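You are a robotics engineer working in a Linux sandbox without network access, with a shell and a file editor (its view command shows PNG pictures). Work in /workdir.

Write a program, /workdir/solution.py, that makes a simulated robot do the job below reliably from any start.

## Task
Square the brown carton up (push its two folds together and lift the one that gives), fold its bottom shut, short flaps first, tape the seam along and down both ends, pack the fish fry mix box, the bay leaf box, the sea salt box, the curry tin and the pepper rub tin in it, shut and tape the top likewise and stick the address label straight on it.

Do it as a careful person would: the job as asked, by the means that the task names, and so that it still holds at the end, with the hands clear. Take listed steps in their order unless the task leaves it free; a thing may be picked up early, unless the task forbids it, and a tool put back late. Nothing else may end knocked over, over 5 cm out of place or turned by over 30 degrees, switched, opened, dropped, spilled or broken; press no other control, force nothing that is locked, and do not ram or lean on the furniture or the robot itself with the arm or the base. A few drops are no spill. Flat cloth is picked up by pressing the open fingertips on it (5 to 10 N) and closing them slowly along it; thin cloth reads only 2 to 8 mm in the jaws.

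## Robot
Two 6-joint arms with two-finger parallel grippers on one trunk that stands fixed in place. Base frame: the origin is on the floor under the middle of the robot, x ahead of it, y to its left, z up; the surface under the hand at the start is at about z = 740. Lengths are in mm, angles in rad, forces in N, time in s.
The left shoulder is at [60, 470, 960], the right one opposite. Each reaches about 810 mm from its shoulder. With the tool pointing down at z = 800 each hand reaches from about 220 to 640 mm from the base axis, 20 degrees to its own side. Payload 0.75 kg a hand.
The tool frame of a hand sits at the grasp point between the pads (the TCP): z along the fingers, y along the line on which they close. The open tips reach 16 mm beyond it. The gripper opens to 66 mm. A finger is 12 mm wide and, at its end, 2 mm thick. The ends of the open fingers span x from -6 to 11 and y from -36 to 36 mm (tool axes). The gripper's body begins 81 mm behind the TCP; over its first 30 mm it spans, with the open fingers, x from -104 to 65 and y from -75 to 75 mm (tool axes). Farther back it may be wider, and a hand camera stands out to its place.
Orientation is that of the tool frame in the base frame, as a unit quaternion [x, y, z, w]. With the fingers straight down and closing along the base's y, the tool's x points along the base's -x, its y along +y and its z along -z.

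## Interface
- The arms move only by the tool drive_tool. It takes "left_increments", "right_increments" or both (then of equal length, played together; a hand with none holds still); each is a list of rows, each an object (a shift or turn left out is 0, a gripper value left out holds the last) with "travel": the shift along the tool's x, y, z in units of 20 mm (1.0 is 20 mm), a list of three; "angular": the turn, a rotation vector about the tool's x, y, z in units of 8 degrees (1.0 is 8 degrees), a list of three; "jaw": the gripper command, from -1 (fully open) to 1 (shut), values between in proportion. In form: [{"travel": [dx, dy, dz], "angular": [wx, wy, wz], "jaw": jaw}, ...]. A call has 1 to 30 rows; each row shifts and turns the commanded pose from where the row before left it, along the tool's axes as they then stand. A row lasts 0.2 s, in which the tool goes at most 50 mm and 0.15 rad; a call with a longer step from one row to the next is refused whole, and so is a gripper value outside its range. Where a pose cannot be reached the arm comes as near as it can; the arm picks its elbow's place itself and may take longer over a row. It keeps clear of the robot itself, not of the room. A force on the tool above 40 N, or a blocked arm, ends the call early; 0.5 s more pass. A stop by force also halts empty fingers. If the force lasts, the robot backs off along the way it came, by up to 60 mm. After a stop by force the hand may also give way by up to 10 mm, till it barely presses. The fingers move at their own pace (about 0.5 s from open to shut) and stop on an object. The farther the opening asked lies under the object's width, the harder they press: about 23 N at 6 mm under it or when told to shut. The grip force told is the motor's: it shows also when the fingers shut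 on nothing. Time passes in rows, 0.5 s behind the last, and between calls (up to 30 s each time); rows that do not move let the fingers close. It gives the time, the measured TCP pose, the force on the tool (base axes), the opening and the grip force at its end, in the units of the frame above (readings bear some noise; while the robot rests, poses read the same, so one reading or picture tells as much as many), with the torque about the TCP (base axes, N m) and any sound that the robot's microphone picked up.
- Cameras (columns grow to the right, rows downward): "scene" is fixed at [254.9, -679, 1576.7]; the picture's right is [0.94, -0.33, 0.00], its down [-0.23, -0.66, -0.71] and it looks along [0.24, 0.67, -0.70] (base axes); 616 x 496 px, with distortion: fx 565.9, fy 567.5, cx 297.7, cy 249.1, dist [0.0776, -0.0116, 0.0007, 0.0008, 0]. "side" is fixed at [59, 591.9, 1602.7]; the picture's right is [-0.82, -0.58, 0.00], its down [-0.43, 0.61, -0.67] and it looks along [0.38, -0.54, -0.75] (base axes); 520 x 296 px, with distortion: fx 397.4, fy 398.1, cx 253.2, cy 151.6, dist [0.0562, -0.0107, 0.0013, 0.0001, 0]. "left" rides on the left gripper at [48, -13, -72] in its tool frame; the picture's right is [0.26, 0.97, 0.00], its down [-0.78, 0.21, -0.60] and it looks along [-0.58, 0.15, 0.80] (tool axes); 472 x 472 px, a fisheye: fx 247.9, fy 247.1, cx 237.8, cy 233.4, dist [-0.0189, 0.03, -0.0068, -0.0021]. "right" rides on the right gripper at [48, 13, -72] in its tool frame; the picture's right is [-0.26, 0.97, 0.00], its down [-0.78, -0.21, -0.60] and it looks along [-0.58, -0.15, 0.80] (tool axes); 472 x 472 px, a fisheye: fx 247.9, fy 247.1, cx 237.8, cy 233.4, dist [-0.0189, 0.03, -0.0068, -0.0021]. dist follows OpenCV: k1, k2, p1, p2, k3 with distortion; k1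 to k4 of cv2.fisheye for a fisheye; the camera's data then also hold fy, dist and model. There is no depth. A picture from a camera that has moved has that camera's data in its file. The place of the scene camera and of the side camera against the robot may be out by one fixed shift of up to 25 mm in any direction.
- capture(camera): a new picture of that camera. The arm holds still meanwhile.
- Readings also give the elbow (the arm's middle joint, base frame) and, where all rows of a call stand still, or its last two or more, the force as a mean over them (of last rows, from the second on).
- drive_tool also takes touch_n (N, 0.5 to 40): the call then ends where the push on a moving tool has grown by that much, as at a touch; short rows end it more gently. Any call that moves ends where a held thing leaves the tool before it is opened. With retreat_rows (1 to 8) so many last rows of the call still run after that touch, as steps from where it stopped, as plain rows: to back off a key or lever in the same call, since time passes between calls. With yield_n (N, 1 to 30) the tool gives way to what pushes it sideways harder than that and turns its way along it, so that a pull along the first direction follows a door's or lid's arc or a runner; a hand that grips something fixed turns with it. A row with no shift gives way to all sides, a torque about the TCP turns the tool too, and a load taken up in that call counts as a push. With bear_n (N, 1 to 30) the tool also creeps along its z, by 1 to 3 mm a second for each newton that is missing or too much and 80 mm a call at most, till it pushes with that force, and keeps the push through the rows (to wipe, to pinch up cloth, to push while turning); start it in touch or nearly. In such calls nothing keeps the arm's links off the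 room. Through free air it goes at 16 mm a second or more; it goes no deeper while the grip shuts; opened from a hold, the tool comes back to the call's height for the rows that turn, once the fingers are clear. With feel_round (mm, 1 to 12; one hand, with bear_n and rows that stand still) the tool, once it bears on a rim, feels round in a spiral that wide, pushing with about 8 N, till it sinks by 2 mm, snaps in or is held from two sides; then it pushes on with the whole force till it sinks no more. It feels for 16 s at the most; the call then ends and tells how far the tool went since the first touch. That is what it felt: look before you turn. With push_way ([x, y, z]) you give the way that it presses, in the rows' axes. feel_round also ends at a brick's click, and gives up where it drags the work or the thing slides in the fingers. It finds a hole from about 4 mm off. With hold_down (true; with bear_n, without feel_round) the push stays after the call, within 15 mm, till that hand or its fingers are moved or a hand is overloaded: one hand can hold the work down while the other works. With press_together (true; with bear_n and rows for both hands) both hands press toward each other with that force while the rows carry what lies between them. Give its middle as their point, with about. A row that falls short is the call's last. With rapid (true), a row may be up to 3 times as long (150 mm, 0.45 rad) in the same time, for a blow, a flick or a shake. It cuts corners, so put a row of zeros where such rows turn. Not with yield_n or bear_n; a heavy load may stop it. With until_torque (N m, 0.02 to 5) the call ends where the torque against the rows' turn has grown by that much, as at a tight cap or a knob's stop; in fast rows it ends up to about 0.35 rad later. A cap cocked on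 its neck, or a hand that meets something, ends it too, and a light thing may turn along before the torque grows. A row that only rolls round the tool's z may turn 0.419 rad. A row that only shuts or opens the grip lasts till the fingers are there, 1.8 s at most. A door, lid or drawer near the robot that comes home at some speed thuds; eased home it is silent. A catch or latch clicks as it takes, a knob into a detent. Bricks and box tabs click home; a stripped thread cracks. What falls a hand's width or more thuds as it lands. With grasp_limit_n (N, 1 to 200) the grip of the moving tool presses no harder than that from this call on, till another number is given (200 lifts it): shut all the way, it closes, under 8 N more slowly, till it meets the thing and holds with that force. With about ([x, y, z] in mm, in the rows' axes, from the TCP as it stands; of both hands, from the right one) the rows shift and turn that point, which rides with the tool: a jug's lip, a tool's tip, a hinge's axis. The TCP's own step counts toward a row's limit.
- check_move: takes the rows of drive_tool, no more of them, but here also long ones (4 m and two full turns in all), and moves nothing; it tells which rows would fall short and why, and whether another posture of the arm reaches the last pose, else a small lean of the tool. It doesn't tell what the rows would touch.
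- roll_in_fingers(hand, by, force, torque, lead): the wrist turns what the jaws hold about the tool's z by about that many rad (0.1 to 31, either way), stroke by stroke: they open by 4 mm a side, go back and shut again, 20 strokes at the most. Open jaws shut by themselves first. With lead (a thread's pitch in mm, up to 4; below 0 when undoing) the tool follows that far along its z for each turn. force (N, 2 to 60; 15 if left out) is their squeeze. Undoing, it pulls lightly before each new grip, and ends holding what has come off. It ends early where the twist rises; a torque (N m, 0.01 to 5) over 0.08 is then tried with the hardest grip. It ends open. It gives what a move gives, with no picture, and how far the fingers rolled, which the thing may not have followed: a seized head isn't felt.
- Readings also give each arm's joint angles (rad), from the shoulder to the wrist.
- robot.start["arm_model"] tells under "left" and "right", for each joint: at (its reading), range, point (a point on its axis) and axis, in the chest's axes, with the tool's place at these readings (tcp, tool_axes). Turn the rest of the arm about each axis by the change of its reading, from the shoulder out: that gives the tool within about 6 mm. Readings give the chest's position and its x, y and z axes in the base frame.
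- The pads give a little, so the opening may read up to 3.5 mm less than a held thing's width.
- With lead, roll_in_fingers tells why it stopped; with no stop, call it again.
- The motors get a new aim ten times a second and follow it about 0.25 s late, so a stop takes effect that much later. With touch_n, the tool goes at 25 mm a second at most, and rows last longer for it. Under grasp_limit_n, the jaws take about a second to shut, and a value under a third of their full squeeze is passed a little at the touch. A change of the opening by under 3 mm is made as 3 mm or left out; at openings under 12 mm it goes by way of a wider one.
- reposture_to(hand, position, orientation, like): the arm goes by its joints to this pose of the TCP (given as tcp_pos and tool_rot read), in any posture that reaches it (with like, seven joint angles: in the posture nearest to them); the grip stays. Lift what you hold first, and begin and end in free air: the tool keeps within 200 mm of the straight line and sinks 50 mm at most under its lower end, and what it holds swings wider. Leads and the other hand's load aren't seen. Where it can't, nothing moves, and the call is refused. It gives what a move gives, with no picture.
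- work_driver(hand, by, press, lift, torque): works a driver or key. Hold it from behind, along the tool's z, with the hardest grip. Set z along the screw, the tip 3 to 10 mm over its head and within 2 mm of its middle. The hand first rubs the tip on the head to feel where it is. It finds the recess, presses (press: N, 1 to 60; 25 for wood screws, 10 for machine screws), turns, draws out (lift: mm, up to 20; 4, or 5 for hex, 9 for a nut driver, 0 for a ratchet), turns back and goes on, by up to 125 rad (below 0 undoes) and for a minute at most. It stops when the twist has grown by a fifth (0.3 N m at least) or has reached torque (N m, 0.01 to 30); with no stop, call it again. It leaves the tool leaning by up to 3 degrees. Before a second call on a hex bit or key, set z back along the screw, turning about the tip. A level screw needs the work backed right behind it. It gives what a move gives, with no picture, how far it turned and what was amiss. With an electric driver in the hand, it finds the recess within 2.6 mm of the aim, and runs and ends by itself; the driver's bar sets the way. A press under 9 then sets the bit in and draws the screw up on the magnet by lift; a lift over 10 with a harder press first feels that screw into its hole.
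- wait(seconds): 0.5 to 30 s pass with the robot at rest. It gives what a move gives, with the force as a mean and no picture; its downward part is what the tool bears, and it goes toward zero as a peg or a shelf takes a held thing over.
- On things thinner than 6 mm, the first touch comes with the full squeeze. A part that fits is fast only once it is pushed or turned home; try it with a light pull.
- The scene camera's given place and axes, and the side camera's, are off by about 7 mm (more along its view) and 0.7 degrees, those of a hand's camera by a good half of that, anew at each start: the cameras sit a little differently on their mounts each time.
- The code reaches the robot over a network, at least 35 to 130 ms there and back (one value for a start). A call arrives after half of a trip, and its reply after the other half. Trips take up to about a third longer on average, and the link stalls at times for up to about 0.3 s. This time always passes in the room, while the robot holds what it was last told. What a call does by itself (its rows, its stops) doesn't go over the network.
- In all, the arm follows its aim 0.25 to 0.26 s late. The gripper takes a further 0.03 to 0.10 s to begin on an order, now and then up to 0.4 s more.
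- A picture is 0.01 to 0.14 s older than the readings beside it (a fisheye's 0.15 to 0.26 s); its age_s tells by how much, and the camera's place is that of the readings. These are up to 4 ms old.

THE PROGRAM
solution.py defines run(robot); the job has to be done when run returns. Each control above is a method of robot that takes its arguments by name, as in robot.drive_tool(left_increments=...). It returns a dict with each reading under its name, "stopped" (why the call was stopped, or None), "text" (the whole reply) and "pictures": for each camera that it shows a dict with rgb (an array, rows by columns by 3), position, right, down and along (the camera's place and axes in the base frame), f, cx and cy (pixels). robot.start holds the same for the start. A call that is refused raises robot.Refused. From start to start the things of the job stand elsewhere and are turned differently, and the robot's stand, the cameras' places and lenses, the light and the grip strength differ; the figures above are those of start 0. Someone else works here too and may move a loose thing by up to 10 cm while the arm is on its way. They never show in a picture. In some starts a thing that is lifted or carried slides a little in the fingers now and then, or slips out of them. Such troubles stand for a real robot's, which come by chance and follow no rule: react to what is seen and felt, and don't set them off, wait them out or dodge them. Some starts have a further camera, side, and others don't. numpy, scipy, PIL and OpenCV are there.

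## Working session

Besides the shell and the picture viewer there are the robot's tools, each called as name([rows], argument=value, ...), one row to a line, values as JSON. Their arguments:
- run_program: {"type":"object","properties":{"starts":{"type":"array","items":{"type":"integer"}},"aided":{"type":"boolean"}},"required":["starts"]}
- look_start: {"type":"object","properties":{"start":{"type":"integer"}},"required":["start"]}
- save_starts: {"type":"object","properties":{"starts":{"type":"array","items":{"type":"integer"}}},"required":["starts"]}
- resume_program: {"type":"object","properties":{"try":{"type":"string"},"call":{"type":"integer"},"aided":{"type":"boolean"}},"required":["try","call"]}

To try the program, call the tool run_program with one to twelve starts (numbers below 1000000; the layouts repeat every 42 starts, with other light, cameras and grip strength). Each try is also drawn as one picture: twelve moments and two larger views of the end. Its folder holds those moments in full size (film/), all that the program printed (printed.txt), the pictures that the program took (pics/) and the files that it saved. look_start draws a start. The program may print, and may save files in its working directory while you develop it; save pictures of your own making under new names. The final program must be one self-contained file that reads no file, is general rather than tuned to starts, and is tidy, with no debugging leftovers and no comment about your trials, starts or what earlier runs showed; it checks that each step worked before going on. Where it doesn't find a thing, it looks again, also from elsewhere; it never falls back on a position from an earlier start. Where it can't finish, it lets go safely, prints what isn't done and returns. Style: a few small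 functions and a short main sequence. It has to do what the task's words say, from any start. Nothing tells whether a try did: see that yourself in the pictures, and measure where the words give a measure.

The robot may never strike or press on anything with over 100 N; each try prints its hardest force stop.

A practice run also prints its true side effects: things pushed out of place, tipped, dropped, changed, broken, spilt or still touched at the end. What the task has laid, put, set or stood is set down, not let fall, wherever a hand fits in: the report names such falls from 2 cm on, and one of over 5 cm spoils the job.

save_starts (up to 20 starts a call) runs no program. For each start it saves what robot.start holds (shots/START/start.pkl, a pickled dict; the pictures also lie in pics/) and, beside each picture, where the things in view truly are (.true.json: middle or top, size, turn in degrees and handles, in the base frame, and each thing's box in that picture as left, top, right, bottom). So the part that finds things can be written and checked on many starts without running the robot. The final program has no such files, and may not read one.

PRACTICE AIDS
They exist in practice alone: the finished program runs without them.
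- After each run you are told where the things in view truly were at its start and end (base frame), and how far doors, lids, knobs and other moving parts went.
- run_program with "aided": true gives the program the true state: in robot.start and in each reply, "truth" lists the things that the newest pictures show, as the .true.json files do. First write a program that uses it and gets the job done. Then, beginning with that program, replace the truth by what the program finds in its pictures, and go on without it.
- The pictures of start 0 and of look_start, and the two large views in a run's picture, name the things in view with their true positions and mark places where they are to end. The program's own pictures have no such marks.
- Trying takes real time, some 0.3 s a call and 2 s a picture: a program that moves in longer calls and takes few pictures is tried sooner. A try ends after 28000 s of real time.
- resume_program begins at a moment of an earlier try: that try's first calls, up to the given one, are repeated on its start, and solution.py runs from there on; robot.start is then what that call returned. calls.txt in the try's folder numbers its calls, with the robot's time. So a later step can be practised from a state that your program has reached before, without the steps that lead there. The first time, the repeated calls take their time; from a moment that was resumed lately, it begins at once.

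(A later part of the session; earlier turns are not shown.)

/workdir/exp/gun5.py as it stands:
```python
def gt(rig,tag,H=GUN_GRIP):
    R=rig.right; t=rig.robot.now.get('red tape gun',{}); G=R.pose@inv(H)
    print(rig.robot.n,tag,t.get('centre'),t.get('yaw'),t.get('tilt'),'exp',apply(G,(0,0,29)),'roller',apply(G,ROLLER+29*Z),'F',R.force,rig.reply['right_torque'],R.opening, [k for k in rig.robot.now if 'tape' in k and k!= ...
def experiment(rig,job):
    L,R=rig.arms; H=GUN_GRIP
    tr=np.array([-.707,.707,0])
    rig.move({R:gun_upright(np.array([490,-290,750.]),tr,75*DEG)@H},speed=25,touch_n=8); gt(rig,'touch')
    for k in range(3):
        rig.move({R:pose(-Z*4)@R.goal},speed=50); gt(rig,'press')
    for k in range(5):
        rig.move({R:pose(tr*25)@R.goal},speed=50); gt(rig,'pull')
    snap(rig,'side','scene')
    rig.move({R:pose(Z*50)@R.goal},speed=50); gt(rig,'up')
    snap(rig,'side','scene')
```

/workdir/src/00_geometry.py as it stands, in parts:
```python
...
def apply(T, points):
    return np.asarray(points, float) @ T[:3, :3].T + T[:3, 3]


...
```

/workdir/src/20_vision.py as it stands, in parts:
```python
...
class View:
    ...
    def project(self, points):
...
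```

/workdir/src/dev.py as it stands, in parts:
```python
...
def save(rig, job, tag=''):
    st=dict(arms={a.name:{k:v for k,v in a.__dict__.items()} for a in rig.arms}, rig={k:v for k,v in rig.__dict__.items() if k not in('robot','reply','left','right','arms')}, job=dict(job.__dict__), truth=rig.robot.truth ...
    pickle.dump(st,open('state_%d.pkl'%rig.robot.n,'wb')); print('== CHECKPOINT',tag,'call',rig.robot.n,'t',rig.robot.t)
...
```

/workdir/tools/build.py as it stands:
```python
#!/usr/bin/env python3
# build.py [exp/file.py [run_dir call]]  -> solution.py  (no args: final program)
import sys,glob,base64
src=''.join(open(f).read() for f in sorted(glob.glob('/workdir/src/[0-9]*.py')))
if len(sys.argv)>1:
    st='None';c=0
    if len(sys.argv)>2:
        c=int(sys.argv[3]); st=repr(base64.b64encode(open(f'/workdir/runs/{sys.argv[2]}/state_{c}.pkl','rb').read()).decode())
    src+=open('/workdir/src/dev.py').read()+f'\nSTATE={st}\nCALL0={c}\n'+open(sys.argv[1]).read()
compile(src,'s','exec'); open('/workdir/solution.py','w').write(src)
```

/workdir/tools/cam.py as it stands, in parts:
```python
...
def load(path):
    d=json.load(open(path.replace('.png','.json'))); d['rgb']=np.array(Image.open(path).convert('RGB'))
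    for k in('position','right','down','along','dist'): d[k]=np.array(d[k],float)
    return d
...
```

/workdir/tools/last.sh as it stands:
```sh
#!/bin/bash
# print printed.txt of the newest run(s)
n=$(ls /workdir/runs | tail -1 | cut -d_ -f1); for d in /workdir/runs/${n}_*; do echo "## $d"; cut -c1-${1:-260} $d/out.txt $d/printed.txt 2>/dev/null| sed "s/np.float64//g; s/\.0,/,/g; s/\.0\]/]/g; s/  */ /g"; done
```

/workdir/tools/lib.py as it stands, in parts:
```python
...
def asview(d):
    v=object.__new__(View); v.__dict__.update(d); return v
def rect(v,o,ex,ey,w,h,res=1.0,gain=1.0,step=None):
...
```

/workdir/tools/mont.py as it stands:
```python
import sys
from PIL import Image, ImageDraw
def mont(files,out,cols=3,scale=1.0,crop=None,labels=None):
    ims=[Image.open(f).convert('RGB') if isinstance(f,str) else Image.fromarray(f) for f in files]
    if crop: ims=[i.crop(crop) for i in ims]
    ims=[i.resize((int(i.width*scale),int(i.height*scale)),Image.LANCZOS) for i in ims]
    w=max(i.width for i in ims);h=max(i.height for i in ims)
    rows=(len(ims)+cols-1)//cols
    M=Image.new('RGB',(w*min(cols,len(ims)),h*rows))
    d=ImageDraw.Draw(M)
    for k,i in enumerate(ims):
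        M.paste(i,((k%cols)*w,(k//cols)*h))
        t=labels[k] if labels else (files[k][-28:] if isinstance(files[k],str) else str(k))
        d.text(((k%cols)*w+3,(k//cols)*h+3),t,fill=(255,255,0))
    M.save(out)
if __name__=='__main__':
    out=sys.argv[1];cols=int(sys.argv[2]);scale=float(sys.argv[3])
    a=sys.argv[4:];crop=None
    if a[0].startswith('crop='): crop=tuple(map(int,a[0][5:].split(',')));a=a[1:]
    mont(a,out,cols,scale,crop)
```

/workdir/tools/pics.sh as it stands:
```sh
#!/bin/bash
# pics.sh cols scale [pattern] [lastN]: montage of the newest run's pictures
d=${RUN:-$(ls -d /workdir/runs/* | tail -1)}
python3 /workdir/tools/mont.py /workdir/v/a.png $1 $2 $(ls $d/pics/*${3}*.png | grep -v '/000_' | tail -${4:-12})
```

View /workdir/start0/pics/000_scene.png

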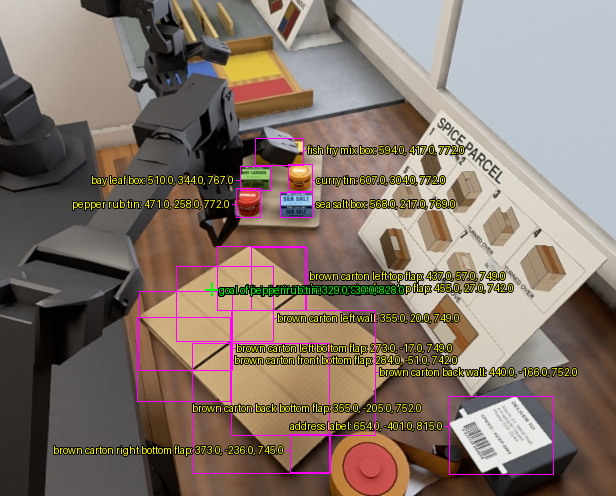

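```bash
cd /workdir; cat runs/025_start27/out.txt | cut -c1-260; echo; cat runs/025_start27/printed.txt | cut -c1-200 | head -20; echo ----; cat runs/026_start27/out.txt | cut -c1-260; tail -35 runs/026_start27/calls.txt | cut -c1-200; echo; tail -32 runs/025_start27/calls.txt | cut -c1-200
```

```text
45 shut [410.0, -448.0, 769.0] -1.0 0 exp [ 409.4 -450.1  768.4] roller [ 549.  -497.3  768.8] F [1.3 0.2 4.6] [0.02, -0.02, 0.12] 21.6 []
47 t0.3 [429.0, -416.0, 805.0] -20.0 24 exp [ 428.2 -418.6  800.9] roller [ 542.6 -502.8  761.6] F [-1.   0.1 -7.6] [-0.18, 0.02, 0.06] 21.6 []
48 t0.6 [475.0, -419.0, 857.0] -36.0 48 exp [ 471.8 -421.9  854.1] roller [ 539.6 -515.3  762.5] F [-7.4  2.8 -2.1] [-0.12, 0.15, 0.02] 21.9 []
49 t0.8 [505.0, -447.0, 885.0] -44.0 65 exp [ 500.8 -448.9  880.9] roller [ 535.5 -521.9  757.7] F [-7.8  2.9 -1.1] [-0.17, 0.07, 0.04] 21.6 []
50 t1.0 [524.0, -490.0, 901.0] -44.0 81 exp [ 520.  -490.6  896. ] roller [ 531.9 -524.4  753.1] F [-6.8  4.6  1.2] [-0.29, 0.1, -0.03] 21.6 []
52 lift [522.0, -490.0, 916.0] -46.0 81 exp [ 517.8 -490.2  911.5] roller [ 524.3 -521.2  767.5] F [ 0.1  0.7 -9.6] [0.17, 0.09, -0.15] 21.6 []
53 upright [540.0, -428.0, 1019.0] -45.0 90 exp [ 535.8 -426.8 1014.1] roller [ 524.1 -418.3  867.5] F [ 7.6 -2.8 -6.8] [-0.02, 0.04, 0.15] 21.6 []
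  [56] STOPPED stopped in row 6 (left hand): the force on the tool changed by as much as w
58 above [502.0, -299.0, 943.0] -47.0 89 exp [ 497.9 -298.3  939. ] roller [ 484.8 -290.2  792.5] F [2.4 0.3 1.6] [0.05, 0.28, 0.0] 21.6 []
== CHECKPOINT above call 59 t 77.9
  [60] STOPPED stopped in row 10 (right hand): the force on the tool changed by as much as
60 touch [501.0, -300.0, 914.0] -49.0 89 exp [ 497.6 -297.7  909.4] roller [ 488.3 -287.3  762.7] F [ 2.8  1.5 -3.4] [0.22, -0.26, -0.04] 21.6 []
61 pull [485.0, -283.0, 914.0] -49.0 89 exp [ 481.8 -280.8  909.5] roller [ 472.3 -270.7  762.8] F [ 7.   0.3 -0.7] [-0.01, 0.01, 0.02] 21.6 []
62 pull [466.0, -265.0, 914.0] -50.0 89 exp [ 462.9 -263.1  909.7] roller [ 453.  -253.2  763. ] F [ 4.8  0.2 -2.8] [0.23, -0.1, 0.08] 21.6 []
63 pull [449.0, -248.0, 914.0] -50.0 89 exp [ 445.9 -246.7  909.9] roller [ 435.9 -237.   763.2] F [ 6.3  1.5 -2.7] [0.11, 0.04, 0.01] 21.6 []
64 pull [431.0, -230.0, 914.0] -50.0 89 exp [ 428.4 -227.5  909.9] roller [ 418.6 -217.8  763.2] F [ 4.2  1.4 -3. ] [0.1, -0.16, -0.04] 21.6 []
65 pull [412.0, -213.0, 914.0] -51.0 89 exp [ 409.4 -210.6  910. ] roller [ 398.7 -200.9  763.4] F [ 4.7  1.6 -2.1] [0.09, 0.02, 0.04] 21.6 []
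== CHECKPOINT end call 68 t 86.7

----
60 touch [427.0, -402.0, 769.0] -27.0 0 exp [ 495.  -296.6  892.8] roller [ 485.4 -288.6  745.9] F [ 2.5 -1.3  3.6] [-0.1, 0.14, 0.02] 0.0 []
61 press [427.0, -402.0, 769.0] -27.0 0 exp [ 495.3 -296.6  889. ] roller [ 485.9 -289.   742.1] F [ 1.4 -1.   2.8] [-0.07, 0.14, 0.02] 0.0 []
62 press [427.0, -402.0, 769.0] -27.0 0 exp [ 494.7 -296.3  885.6] roller [ 485.6 -288.4  738.7] F [ 2.3 -0.2  4.1] [-0.11, 0.13, 0.04] 0.0 []
63 press [427.0, -402.0, 769.0] -27.0 0 exp [ 494.2 -296.6  881.2] roller [ 484.7 -288.8  734.4] F [ 0.1 -1.   3.9] [-0.07, 0.15, 0.04] 0.0 []
64 pull [427.0, -402.0, 769.0] -27.0 0 exp [ 477.1 -279.3  873.6] roller [ 465.4 -272.3  726.8] F [ 5.6  0.6 -4.5] [-0.08, 0.18, 0.02] 0.0 []
65 pull None None None exp [ 460.1 -262.3  874.6] roller [ 448.4 -255.7  727.9] F [ 5.2  1.4 -5.3] [-0.07, 0.19, 0.04] 0.0 []
66 pull None None None exp [ 440.5 -244.   874.3] roller [ 428.8 -237.8  727.5] F [ 4.9  1.3 -5.8] [-0.12, 0.2, 0.01] 0.0 []
67 pull None None None exp [ 424.8 -226.2  875.2] roller [ 413.2 -220.4  728.4] F [ 3.9  2.  -6.6] [-0.07, 0.16, 0.06] 0.0 []
68 pull None None None exp [ 407.2 -208.3  876.7] roller [ 396.9 -202.3  729.9] F [ 4.5  1.7 -3.3] [-0.09, 0.16, 0.05] 0.0 []
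71 up None None None exp [ 406.9 -208.8  925.3] roller [ 397.5 -204.6  778.3] F [ 2.9  2.8 -5. ] [-0.11, -0.04, -0.05] 0.0 []
== CHECKPOINT end call 73 t 91.9
39 51.6 s capture
40 57.9 s drive_tool
41 59.3 s drive_tool
42 60.7 s drive_tool
43 61.5 s drive_tool
44 62.3 s drive_tool
45 63.8 s drive_tool
46 63.9 s capture
47 66.4 s drive_tool
48 68.2 s drive_tool
49 69.8 s drive_tool
50 71.2 s drive_tool
51 71.3 s capture
52 72.1 s drive_tool
53 73.7 s drive_tool
54 73.8 s capture
55 74.0 s capture
56 76.0 s drive_tool
57 76.8 s drive_tool
58 78.6 s drive_tool
59 78.7 s capture
60 81.3 s drive_tool
61 82.2 s drive_tool
62 83.0 s drive_tool
63 83.8 s drive_tool
64 85.0 s drive_tool
65 86.2 s drive_tool
66 87.5 s drive_tool
67 88.7 s drive_tool
68 89.9 s drive_tool
69 90.0 s capture
70 90.1 s capture
71 91.9 s drive_tool
72 92.0 s capture
73 92.1 s capture

37 51.2 s capture
38 51.4 s capture
39 51.6 s capture
40 57.9 s drive_tool
41 59.3 s drive_tool
42 60.7 s drive_tool
43 61.5 s drive_tool
44 62.3 s drive_tool
45 63.8 s drive_tool
46 63.9 s capture
47 65.7 s drive_tool
48 67.6 s drive_tool
49 69.0 s drive_tool
50 70.5 s drive_tool
51 70.6 s capture
52 71.5 s drive_tool
53 73.1 s drive_tool
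54 73.2 s capture
55 73.3 s capture
56 75.2 s drive_tool
57 76.0 s drive_tool
58 77.9 s drive_tool
59 78.0 s capture
60 80.5 s drive_tool
61 81.7 s drive_tool
62 83.0 s drive_tool
63 84.2 s drive_tool
64 85.5 s drive_tool
65 86.7 s drive_tool
66 86.8 s capture
67 86.9 s capture
68 87.0 s capture
```

View /workdir/runs/026_start27/film.png

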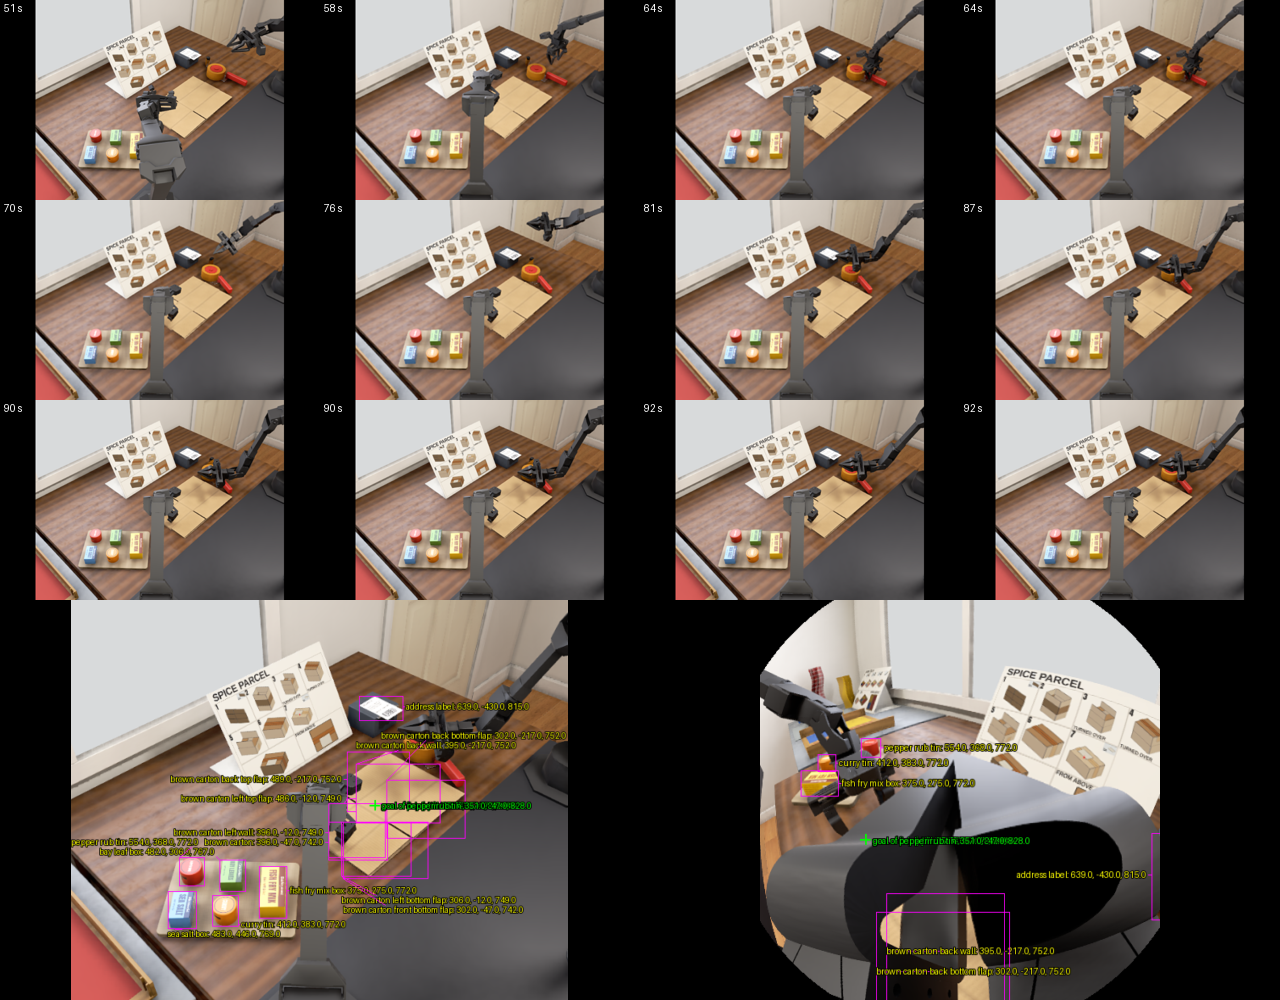

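```bash
cd /workdir; sed -i 's/^def experiment(rig,job):/def experiment(rig,job):\n    print("opening at resume",rig.robot.start["right_opening"])\n    if rig.robot.start["right_opening"]<10: return/' exp/gun5.py; python3 tools/build.py exp/gun5.py 025_start27 59
```

```text
(no output)
```

resume_program(try="025_start27", call=58, aided=true)

```text
start 27: the program ran to its end; ended at 91 s after 14 calls; force stops 0; side effects: parcel gun is still touched; picture: runs/027_start27/film.png
truly, at the start (base frame, mm): brown carton middle [395.0, -45.0, 742.0], turned -90.0 degrees; fish fry mix box middle [375.0, 275.0, 772.0], turned 135.0 degrees; brown carton inside top [350.0, -45.0, 828.0], turned -90.0 degrees; bay leaf box middle [482.0, 306.0, 767.0], turned 135.0 degrees; sea salt box middle [483.0, 446.0, 769.0], turned 135.0 degrees; curry tin middle [412.0, 383.0, 772.0], turned 132.0 degrees; pepper rub tin middle [554.0, 368.0, 772.0], turned 132.0 degrees; address label middle [639.0, -430.0, 815.0], turned -90.0 degrees; brown carton front bottom flap middle [301.0, -45.0, 742.0], turned to 0.0 degrees (shut 90.0, open 0.0); brown carton left bottom flap middle [305.0, -10.0, 749.0], turned to 0.0 degrees (shut 90.0, open 0.0); brown carton left wall middle [395.0, -10.0, 749.0], turned to 2.0 degrees (shut 90.0, open 0.0); brown carton back bottom flap middle [301.0, -215.0, 752.0], turned to 0.0 degrees (shut 90.0, open 0.0); brown carton back wall middle [395.0, -215.0, 752.0], turned to 178.0 degrees (shut 90.0, open 0.0); seasoning board middle [445.0, 339.0, 746.0], turned 132.0 degrees; brown carton left top flap middle [485.0, -10.0, 749.0], turned to 0.0 degrees (shut 90.0, open 0.0); brown carton front top flap middle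 [489.0, -45.0, 742.0], turned to 0.0 degrees (shut 90.0, open 0.0)
truly, at the end (base frame, mm): brown carton middle [396.0, -47.0, 742.0], turned -90.0 degrees; fish fry mix box middle [375.0, 275.0, 772.0], turned 135.0 degrees; brown carton inside top [352.0, -46.0, 828.0], turned -90.0 degrees; bay leaf box middle [482.0, 306.0, 767.0], turned 135.0 degrees; sea salt box middle [483.0, 446.0, 769.0], turned 135.0 degrees; curry tin middle [412.0, 383.0, 772.0], turned 132.0 degrees; pepper rub tin middle [554.0, 368.0, 772.0], turned 132.0 degrees; address label middle [639.0, -430.0, 815.0], turned -90.0 degrees; brown carton left wall middle [396.0, -12.0, 749.0], turned to 2.0 degrees (shut 90.0, open 0.0); red tape gun middle [407.0, -215.0, 941.0], turned -60.0 degrees; brown carton left top flap middle [486.0, -12.0, 749.0], turned to 0.0 degrees (shut 90.0, open 0.0); brown carton left bottom flap middle [306.0, -11.0, 749.0], turned to 0.0 degrees (shut 90.0, open 0.0); brown carton front top flap middle [490.0, -47.0, 742.0], turned to 0.0 degrees (shut 90.0, open 0.0); brown carton front bottom flap middle [302.0, -46.0, 742.0], turned to 0.0 degrees (shut 90.0, open 0.0); brown carton back wall middle [395.0, -217.0, 752.0], turned to 178.0 degrees (shut 90.0, open 0.0); brown carton back bottom flap middle [302.0, -216.0, 752.0], turned to 0.0 degrees (shut 90.0, open 0.0)
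truly, parts that move: brown carton front bottom flap turns from 90 (shut) to 0 (open) degrees: 0 at the start, 0 to 0 on the way, 0 at the end; brown carton left bottom flap turns from 90 (shut) to 0 (open) degrees: 0 at the start, 0 to 0 on the way, 0 at the end; brown carton left wall turns from 90 (shut) to 0 (open) degrees: 2 at the start, 2 to 2 on the way, 2 at the end; brown carton back bottom flap turns from 90 (shut) to 0 (open) degrees: 0 at the start, 0 to 0 on the way, 0 at the end; brown carton back wall turns from 90 (shut) to 0 (open) degrees: 178 at the start, 178 to 178 on the way, 178 at the end; brown carton left top flap turns from 90 (shut) to 0 (open) degrees: 0 at the start, 0 to 0 on the way, 0 at the end; brown carton front top flap turns from 90 (shut) to 0 (open) degrees: 0 at the start, 0 to 0 on the way, 0 at the end; brown carton back top flap turns from 90 (shut) to 0 (open) degrees: 0 at the start, 0 to 0.5 on the way, 0.4 at the end
```

```bash
cd /workdir; tools/last.sh
```

```text
## /workdir/runs/027_start27
opening at resume 21.9
 [60] STOPPED stopped in row 9 (right hand): the force on the tool changed by as much as 
60 touch [502, -300, 914] -44.0 90 exp [ 497.2 -297.9 912.6] roller [ 487.1 -287.5 766. ] F [ 0.7 0. -2.5] [0.13, -0.08, -0.02] 21.6 []
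61 press [501, -300, 914] -45.0 90 exp [ 496.9 -297.8 912.5] roller [ 487. -287.9 765.8] F [ 0.3 -0.4 3.5] [-0.13, 0.21, -0.04] 21.6 []
62 press [501, -299, 914] -45.0 90 exp [ 496.9 -297.1 912.3] roller [ 487.6 -286.7 765.6] F [1.6 0. 5.9] [-0.19, 0.29, -0.01] 21.9 []
63 press [501, -299, 914] -44.0 90 exp [ 497.1 -296.7 911.8] roller [ 488.9 -285.2 765.1] F [-2.7 -1.1 8.8] [-0.15, 0.03, -0.03] 21.9 []
64 pull [488, -284, 914] -46.0 90 exp [ 484.7 -280.8 911.8] roller [ 477.5 -269.1 765. ] F [ 7.1 -0.6 3.3] [-0.03, -0.2, 0.11] 21.6 []
65 pull [471, -267, 914] -46.0 90 exp [ 467.3 -263.9 912.1] roller [ 460.6 -252.6 765.3] F [5.9 0. 2.8] [-0.16, -0.05, 0.1] 21.6 []
66 pull [451, -249, 914] -45.0 90 exp [ 447.9 -245.8 912.3] roller [ 441.5 -234.5 765.5] F [6.6 0.9 3. ] [-0.1, -0.08, 0.01] 21.6 []
67 pull [434, -230, 914] -44.0 90 exp [ 431.1 -227. 912.1] roller [ 424.5 -214.8 765.4] F [5.3 1.1 5. ] [-0.15, -0.02, 0.1] 21.6 []
68 pull [417, -213, 914] -44.0 90 exp [ 413.3 -209.9 912.3] roller [ 406.9 -197.4 765.6] F [5.4 1.7 5.5] [-0.15, -0.02, 0.07] 21.6 []
71 up [406, -214, 941] -60.0 87 exp [ 402.9 -211. 938.8] roller [ 387.4 -203.3 792.4] F [ 4.4 1.9 -12.2] [0.16, -0.03, 0.01] 21.6 []
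== CHECKPOINT end call 73 t 90.9
```

```bash
cd /workdir; tools/pics.sh 2 1.2 "" 4
```

```text
(no output)
```

View /workdir/v/a.png

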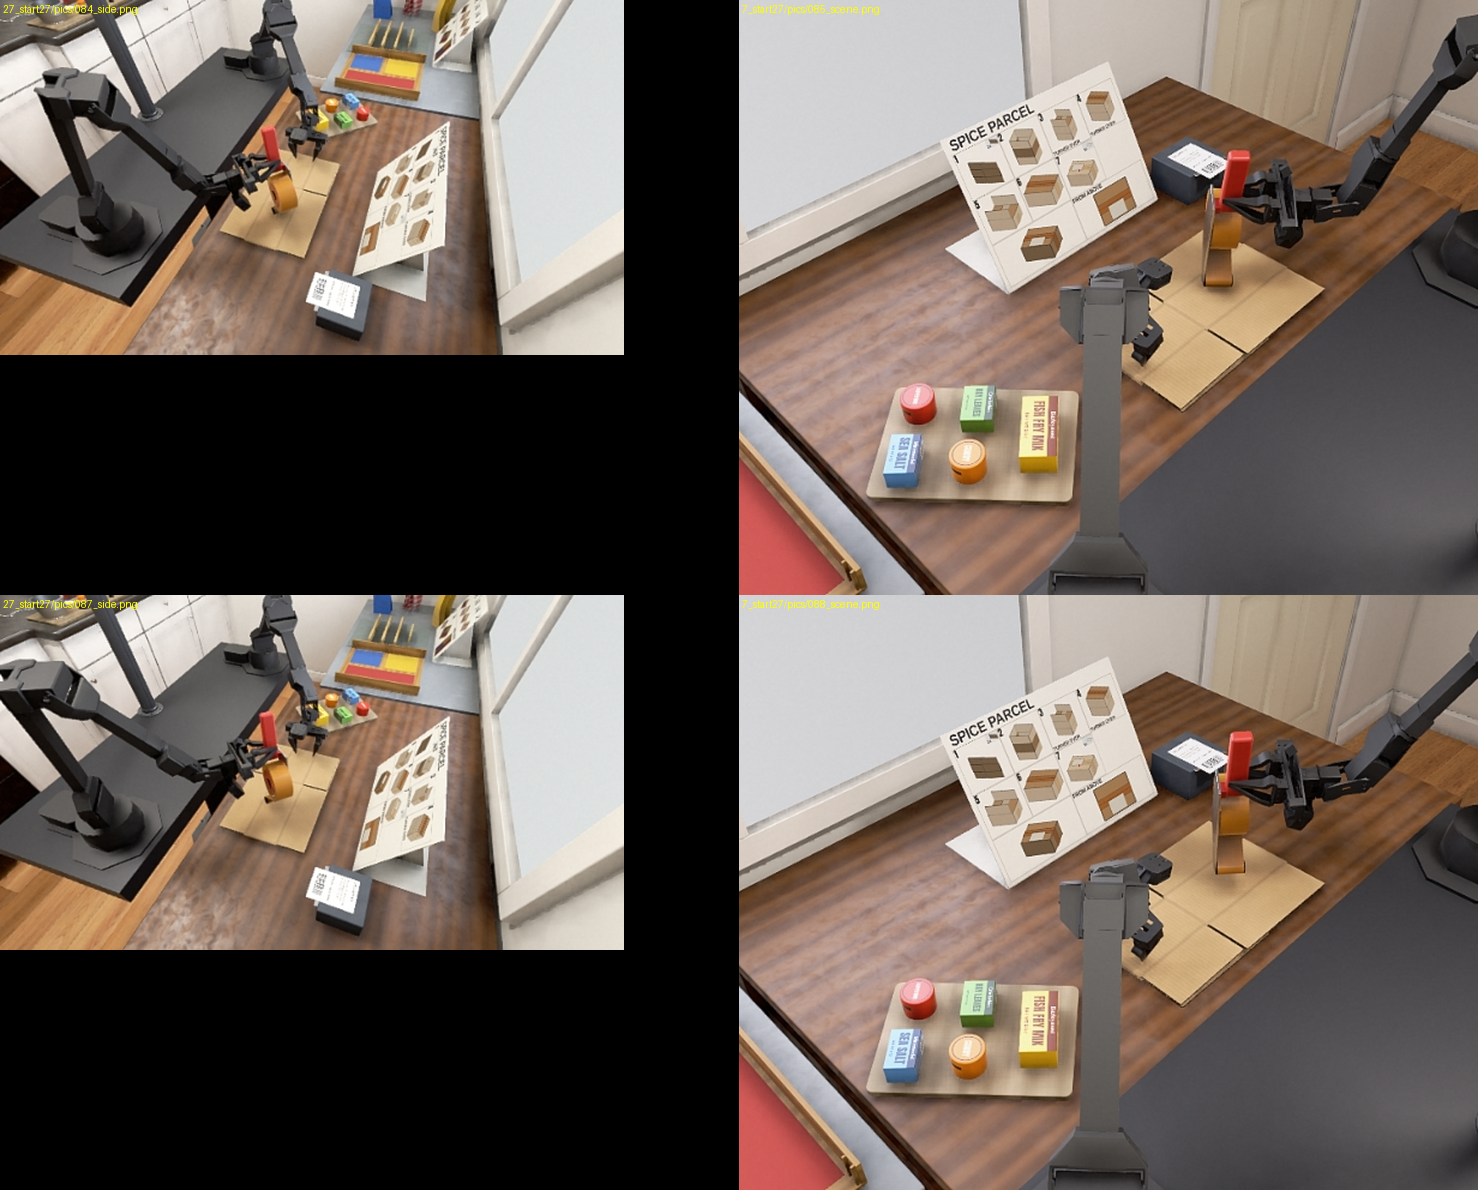

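```bash
cd /workdir; cat exp/gun1.py | head -30; ls runs/022_start27/pics | tail -30; python3 - <<'E'
import pickle
d=pickle.load(open('/workdir/runs/022_start27/gun.pkl','rb'))
print(type(d), len(d)); 
try: print([type(x) for x in d])
except Exception as e: print(e)
E
```

```text
def experiment(rig,job):
    L,R=rig.arms
    G=true_place(rig,'red tape gun')
    V=[]
    rig.swing({L:tool(np.array([400,300,1000.]),-Z,Y)})
    for eye,tg,roll in(((130,-40,190),(125,-35,55),90),((40,-10,230),(40,-10,55),90),((140,-170,120),(125,-35,30),0),((190,60,140),(125,-35,30),0)):
        e,t=apply(G,eye),apply(G,tg)
        best=None
        for r in range(0,360,15):
            al=unit(t-e+[1e-3,0,0]); T=gaze(e,t+[1e-2,0,0],r*DEG)
            low=min(apply(T,p)[2] for p in((0,36,16),(0,-36,16),(-100,0,-90),(0,78,-80),(0,-78,-80)))
            s=R.slack(T)
            if s>0.1 and (best is None or low>best[0]): best=(low,T)
        if best is None or best[0]<805: print('skip',eye,best and best[0]); continue
        rig.move({R:shift(z=max(0,950-R.goal[2,3]))@R.goal}); rig.swing({R:shift(z=60)@best[1]}); rig.move({R:best[1]}); rig.note(rig.robot.wait(seconds=0.5))
        V.append(rig.look(R).__dict__)
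    pickle.dump((V,G),open('gun.pkl','wb'))
048_side.json
048_side.png
056_right.json
056_right.png
062_right.json
062_right.png
068_right.json
068_right.png
<class 'tuple'> 2
[<class 'list'>, <class 'numpy.ndarray'>]
```

```bash
cd /workdir; cat > /tmp/g.py <<'E'
exec(open('/workdir/tools/lib.py').read())
V,G=pickle.load(open('/workdir/runs/022_start27/gun.pkl','rb'))
V=[asview(v) for v in V]
ims=[]
ims.append(rect(V[0],apply(G,(110,-25,54)),G[:3,0],-G[:3,1],140,140,0.2,1.5))
for v in V[1:]:
    c=v.project(apply(G,(120,-35,29))).astype(int)
    x0,y0=max(0,c[0]-110),max(0,c[1]-110)
    im=cv2.resize(v.rgb[y0:y0+220,x0:x0+220],(700,700),interpolation=cv2.INTER_CUBIC); ims.append((255*(im/255.)**(1/1.5)).astype(np.uint8))
while len(ims)<4: ims.append(ims[0]*0)
Image.fromarray(np.vstack([np.hstack(ims[:2]),np.hstack(ims[2:4])])).save('/workdir/v/a.png')
E
python3 /tmp/g.py
```

```text
(no output)
```

View /workdir/v/a.png

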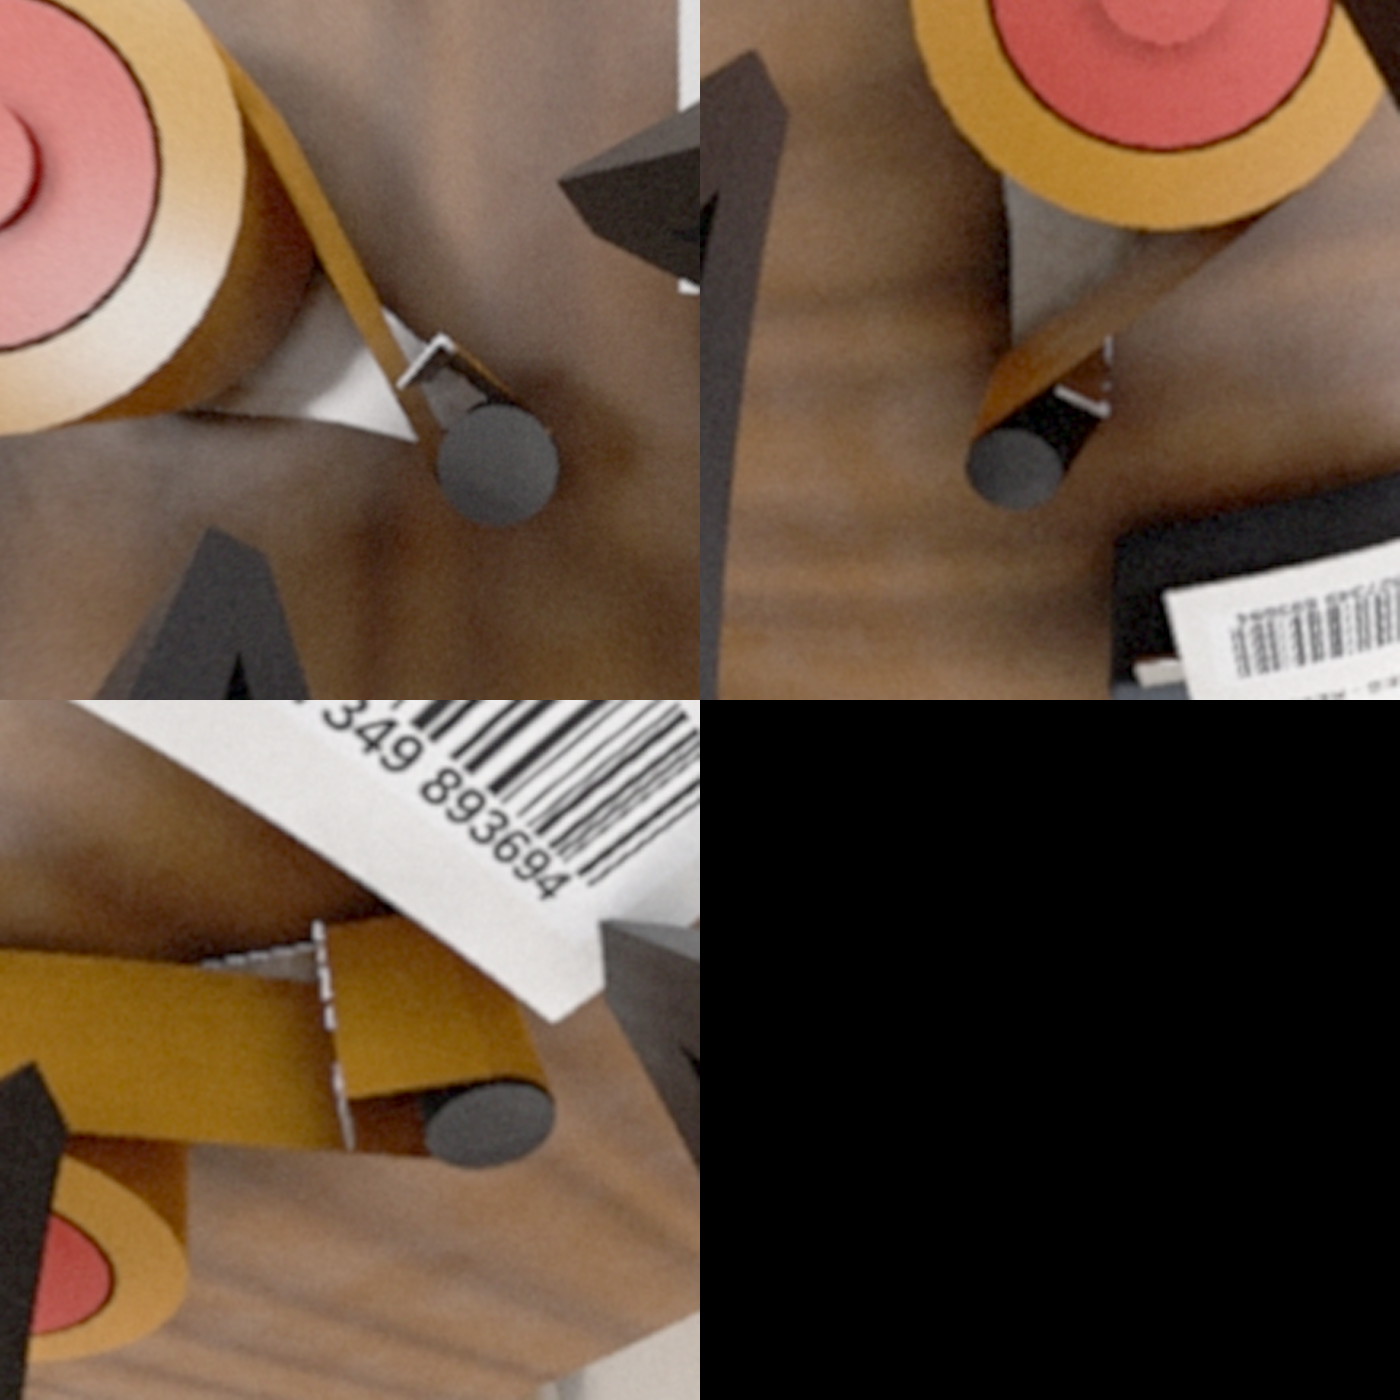

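```bash
cd /workdir; python3 - <<'E'
import pickle
log=pickle.load(open('runs/021_start27/log.pkl','rb'))
seen={}
for n,name,rep in log:
    if n<=80:
        for t in rep.get('truth',[]): seen[t['name']]=(n,t)
for k,(n,t) in sorted(seen.items()):
    if 'carton' in k: print(n,{a:b for a,b in t.items() if a not in('box','boxes','id')})
E
cat runs/021_start27/out.txt | cut -c1-200
```

```text
80 {'name': 'brown carton', 'centre': [420.0, -32.0, 742.0], 'size': [240.0, 101.0, 4.0], 'yaw': -86.0, 'tilt': 0, 'foot_top_z': [740.0, 745.0]}
77 {'name': 'brown carton back bottom flap', 'centre': [332.0, -136.0, 885.0], 'handles': [[300.0, -177.0, 885.0]], 'moves': 'turns', 'axis': [0.07, -1.0, 0.0], 'pivot': [375.0, -133.0, 885.0], 'now': 0.0, 'shut_open': [90.0, 0.0]}
80 {'name': 'brown carton back top flap', 'centre': [520.0, -123.0, 885.0], 'handles': [[554.0, -121.0, 885.0]], 'moves': 'turns', 'axis': [-0.07, 1.0, 0.0], 'pivot': [476.0, -126.0, 885.0], 'now': 0.0, 'shut_open': [90.0, 0.0]}
80 {'name': 'brown carton back wall', 'centre': [426.0, -129.0, 885.0], 'moves': 'turns', 'axis': [-1.0, -0.07, 0.0], 'pivot': [434.0, -249.0, 883.0], 'now': 124.8, 'shut_open': [90.0, 0.0]}
77 {'name': 'brown carton front bottom flap', 'centre': [326.0, -38.0, 742.0], 'handles': [[289.0, -2.0, 743.0]], 'moves': 'turns', 'axis': [-0.07, 1.0, 0.0], 'pivot': [369.0, -35.0, 742.0], 'now': 0.1, 'shut_open': [90.0, 0.0]}
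77 {'name': 'brown carton front top flap', 'centre': [513.0, -26.0, 742.0], 'handles': [[548.0, -23.0, 742.0]], 'moves': 'turns', 'axis': [0.07, -1.0, 0.0], 'pivot': [470.0, -29.0, 742.0], 'now': 0.0, 'shut_open': [90.0, 0.0]}
80 {'name': 'brown carton inside', 'top': [375.0, -35.0, 829.0], 'size': [228.0, 158.0], 'yaw': -86.0}
80 {'name': 'brown carton left bottom flap', 'centre': [325.0, 35.0, 815.0], 'handles': [[291.0, 17.0, 838.0]], 'moves': 'turns', 'axis': [0.04, -0.57, 0.82], 'pivot': [368.0, 38.0, 815.0], 'now': 0.0, 'shut_open': [90.0, 0.0]}
80 {'name': 'brown carton left top flap', 'centre': [504.0, 47.0, 816.0], 'handles': [[539.0, 49.0, 816.0]], 'moves': 'turns', 'axis': [-0.04, 0.57, -0.82], 'pivot': [461.0, 44.0, 816.0], 'now': 0.0, 'shut_open': [90.0, 0.0]}
80 {'name': 'brown carton left wall', 'centre': [415.0, 41.0, 815.0], 'moves': 'turns', 'axis': [-1.0, -0.07, 0.0], 'pivot': [418.0, -10.0, 884.0], 'now': 55.2, 'shut_open': [90.0, 0.0]}
80 {'name': 'brown carton right bottom flap', 'centre': [341.0, -208.0, 812.0], 'handles': [[305.0, -194.0, 790.0]], 'moves': 'turns', 'axis': [-0.04, 0.57, -0.82], 'pivot': [384.0, -205.0, 812.0], 'now': 0.0, 'shut_open': [90.0, 0.0]}
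80 {'name': 'brown carton right top flap', 'centre': [521.0, -196.0, 812.0], 'handles': [[555.0, -194.0, 812.0]], 'moves': 'turns', 'axis': [0.04, -0.57, 0.82], 'pivot': [477.0, -199.0, 812.0], 'now': -0.0, 'shut_open': [90.0, 0.0]}
80 {'name': 'brown carton right wall', 'centre': [431.0, -202.0, 812.0], 'moves': 'turns', 'axis': [-1.0, -0.07, 0.0], 'pivot': [427.0, -152.0, 743.0], 'now': 55.2, 'shut_open': [90.0, 0.0]}
   [-121.8    8.     4.2] [285.6   4.   36.8] [-15.  24.  19.] [  0. -14.  -4.] 11.8 0
   [-121.8    7.9    4.2] [283.    6.3  49.8] [-8. 16. 19.] [  5. -11.  -4.] 16.2 0
   [-121.8    8.     4.2] [279.5   3.3  60. ] [-6. 14. 19.] [  0. -12.  -3.] 20.0 0
   [-121.7    8.1    4.4] [274.4   3.5  73.8] [-6. 15. 18.] [  0. -12.  -2.] 24.9 0
   [-121.6    8.1    4.4] [267.8   3.1  87.2] [-4. 12. 17.] [ -0. -11.  -1.] 30.2 0
   [-121.7    7.8    4.4] [257.7   3.3 103. ] [-2.  9. 15.] [ -0. -10.  -0.] 36.5 0
   [-121.7    7.7    4.4] [246.    3.2 117.6] [-2.  8. 13.] [ 0. -8.  1.] 42.9 0
   [-121.8    7.5    4.4] [233.2   3.2 130.1] [ 2.  6. 12.] [-0. -8.  0.] 49.0 0
   [-122.1    7.8    4.5] [219.6   3.5 141.7] [ 4.  3. 10.] [ 0. -7.  1.] 55.1 0
== CHECKPOINT 54 call 80 t 98.4
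   [-122.1    7.8    4.5] [222.2   4.6 139.8] [3. 4. 9.] [ 5. -3.  4.] 54.0 0
   [-122.1    7.8    4.5] [228.2   4.  135.7] [ 3.  4. 10.] [ 3. -1.  4.] 51.4 0
   [-122.     7.8    4.5] [236.    2.4 129.4] [ 1.  4. 11.] [ 2. -1.  3.] 47.8 0
   [-121.6    7.9    4.6] [244.6   2.2 121.8] [2. 5. 7.] [ 2. -0.  3.] 43.6 0
   [-121.6    7.9    4.6] [253.5   1.1 115.6] [-0.  5.  7.] [2. 1. 3.] 38.2 1
   [-121.4    7.9    4.6] [261.7   0.9 107.8] [0. 6. 6.] [0. 2. 3.] 32.4 2
   [-121.2    8.1    4.7] [262.    0.3 107. ] [-1.  5.  7.] [0. 1. 2.] 32.4 2
== CHECKPOINT end call 87 t 110.8
```

```bash
cd /workdir; cat > /tmp/t.py <<'E'
import pickle,numpy as np
Ls=pickle.load(open('/workdir/layouts.pkl','rb'))
for k in range(42):
    t=Ls[k]
    f=lambda n:('%4d %4d %4d'%(*t[n]['centre'][:2],t[n]['yaw'])) if n in t else '   -    -    -'
    its=[t[n]['centre'][:2] for n in t if n.endswith(('box','tin'))]
    its=np.array(its) if its else np.zeros((1,2))
    import os
    print(k,'C',f('brown carton'),'| T',f('seasoning board'),'| items',len(its),its.mean(0).round(),'| Lb',f('address label'),'| G',f('red tape gun'),'side' if 'side' in pickle.load(open(f'/workdir/shots/{k}/start.pkl','rb'))['pictures'] else '')
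E
python3 /tmp/t.py
```

```text
0 C  369  -12  -65 | T    -    -    - | items 5 [550. 308.] | Lb  654 -401  -87 | G    -    -    - side
1 C  468   17  -91 | T  502  348 -139 | items 5 [486. 364.] | Lb  678 -419  -72 | G    -    -    - side
2 C  353  -15  -93 | T  473  382  100 | items 5 [496. 387.] | Lb  698 -396  -73 | G    -    -    - side
3 C  299  -49  -77 | T  342  270    3 | items 5 [344. 247.] | Lb  640 -507  -81 | G    -    -    - side
4 C  445   55  -90 | T  417  429 -180 | items 5 [416. 452.] | Lb  689 -330  -90 | G    -    -    - side
5 C  484  -39  -86 | T    -    -    - | items 5 [638. 302.] | Lb  728 -403  -65 | G    -    -    - side
6 C  421  -62  -72 | T  468  298  134 | items 5 [484. 315.] | Lb  733 -449  -98 | G    -    -    - side
7 C  432   47 -105 | T  593  359  100 | items 5 [616. 364.] | Lb  753 -397  -80 | G    -    -    - side
8 C  474  -59  -99 | T  459  321  124 | items 5 [477. 335.] | Lb  736 -445  -82 | G    -    -    - side
9 C  426   13  -98 | T    -    -    - | items 5 [473. 348.] | Lb  702 -318  -95 | G    -    -    - side
10 C  495   55  -90 | T  508  381  -78 | items 5 [486. 375.] | Lb  739 -330  -90 | G    -    -    - side
11 C  387   24  -77 | T    -    -    - | items 5 [513. 404.] | Lb  725 -333  -82 | G    -    -    - side
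12 C  295   97  -66 | T    -    -    - | items 5 [475. 454.] | Lb  603 -293  -76 | G    -    -    - side
13 C  395  -95  -90 | T  492  288  158 | items 5 [499. 310.] | Lb  639 -480  -90 | G    -    -    - side
14 C  419  -30  -87 | T  413  355   72 | items 5 [435. 349.] | Lb  639 -380  -90 | G    -    -    - side
15 C  341  -77  -90 | T  407  302  -35 | items 5 [394. 282.] | Lb  587 -461  -91 | G    -    -    - side
16 C  451  -35  -87 | T    -    -    - | items 5 [428. 289.] | Lb  653 -401  -97 | G    -    -    - side
17 C  409   53  -71 | T  393  371  -16 | items 5 [388. 348.] | Lb  665 -375 -117 | G    -    -    - side
18 C    -    -    - | T    -    -    - | items 5 [420. 261.] | Lb  689 -430  -90 | G    -    -    - side
19 C  343  149  -67 | T  527  419  -91 | items 5 [504. 418.] | Lb  651 -309  -94 | G    -    -    - side
20 C  357    1  -79 | T  454  341 -147 | items 5 [440. 360.] | Lb  647 -387  -98 | G    -    -    - side
21 C  371 -119 -105 | T    -    -    - | items 5 [450. 232.] | Lb  575 -504  -94 | G    -    -    - side
22 C  358   44  -96 | T  390  376 -177 | items 5 [388. 399.] | Lb  655 -381  -93 | G    -    -    - side
23 C  395  -45  -90 | T  494  296 -167 | items 5 [488. 318.] | Lb  639 -430  -90 | G    -    -    - side
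24 C  445  -95  -90 | T  510  239  -99 | items 5 [487. 242.] | Lb  689 -480  -90 | G    -    -    - side
25 C  440  -21  -78 | T  480  318  167 | items 5 [484. 340.] | Lb  731 -414  -56 | G    -    -    - side
26 C  478    2 -118 | T    -    -    - | items 5 [416. 321.] | Lb  690 -450  -96 | G    -    -    - side
27 C  395  -45  -90 | T  445  339  132 | items 5 [461. 356.] | Lb  639 -430  -90 | G    -    -    - side
28 C  480   38  -98 | T  619  370   76 | items 5 [642. 365.] | Lb  697 -360  -81 | G    -    -    - side
29 C  409  -17  -92 | T  475  271  110 | items 5 [496. 280.] | Lb  653 -472  -76 | G    -    -    - side
30 C  395    5  -90 | T    -    -    - | items 5 [506. 326.] | Lb  639 -380  -90 | G    -    -    - side
31 C  373   -2  -64 | T  441  333  136 | items 5 [455. 351.] | Lb  651 -395  -87 | G    -    -    - side
32 C  395  -45  -90 | T  464  270  177 | items 5 [464. 293.] | Lb  639 -430  -90 | G    -    -    - side
33 C  407   74  -95 | T    -    -    - | items 5 [492. 385.] | Lb  629 -320  -93 | G    -    -    - side
34 C  395   34  -70 | T    -    -    - | items 5 [508. 343.] | Lb  685 -386  -90 | G    -    -    - side
35 C  462  -91  -98 | T  540  262   76 | items 5 [563. 258.] | Lb  756 -441  -92 | G    -    -    - side
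36 C  445  -45  -90 | T    -    -    - | items 5 [470. 314.] | Lb  689 -430  -90 | G    -    -    - side
37 C  395   55  -90 | T    -    -    - | items 5 [404. 440.] | Lb  639 -330  -90 | G    -    -    - side
38 C  345    5  -90 | T  383  343  -23 | items 5 [375. 321.] | Lb  589 -380  -90 | G    -    -    - side
39 C  481   64  -99 | T  448  332   98 | items 5 [471. 336.] | Lb  702 -354 -115 | G  459 -300  -10 side
40 C  460   -2  -91 | T  499  314  -32 | items 5 [488. 294.] | Lb  740 -424  -63 | G    -    -    - side
41 C  448  -32 -104 | T  490  332  -70 | items 5 [469. 323.] | Lb  676 -433  -94 | G    -    -    - side
```

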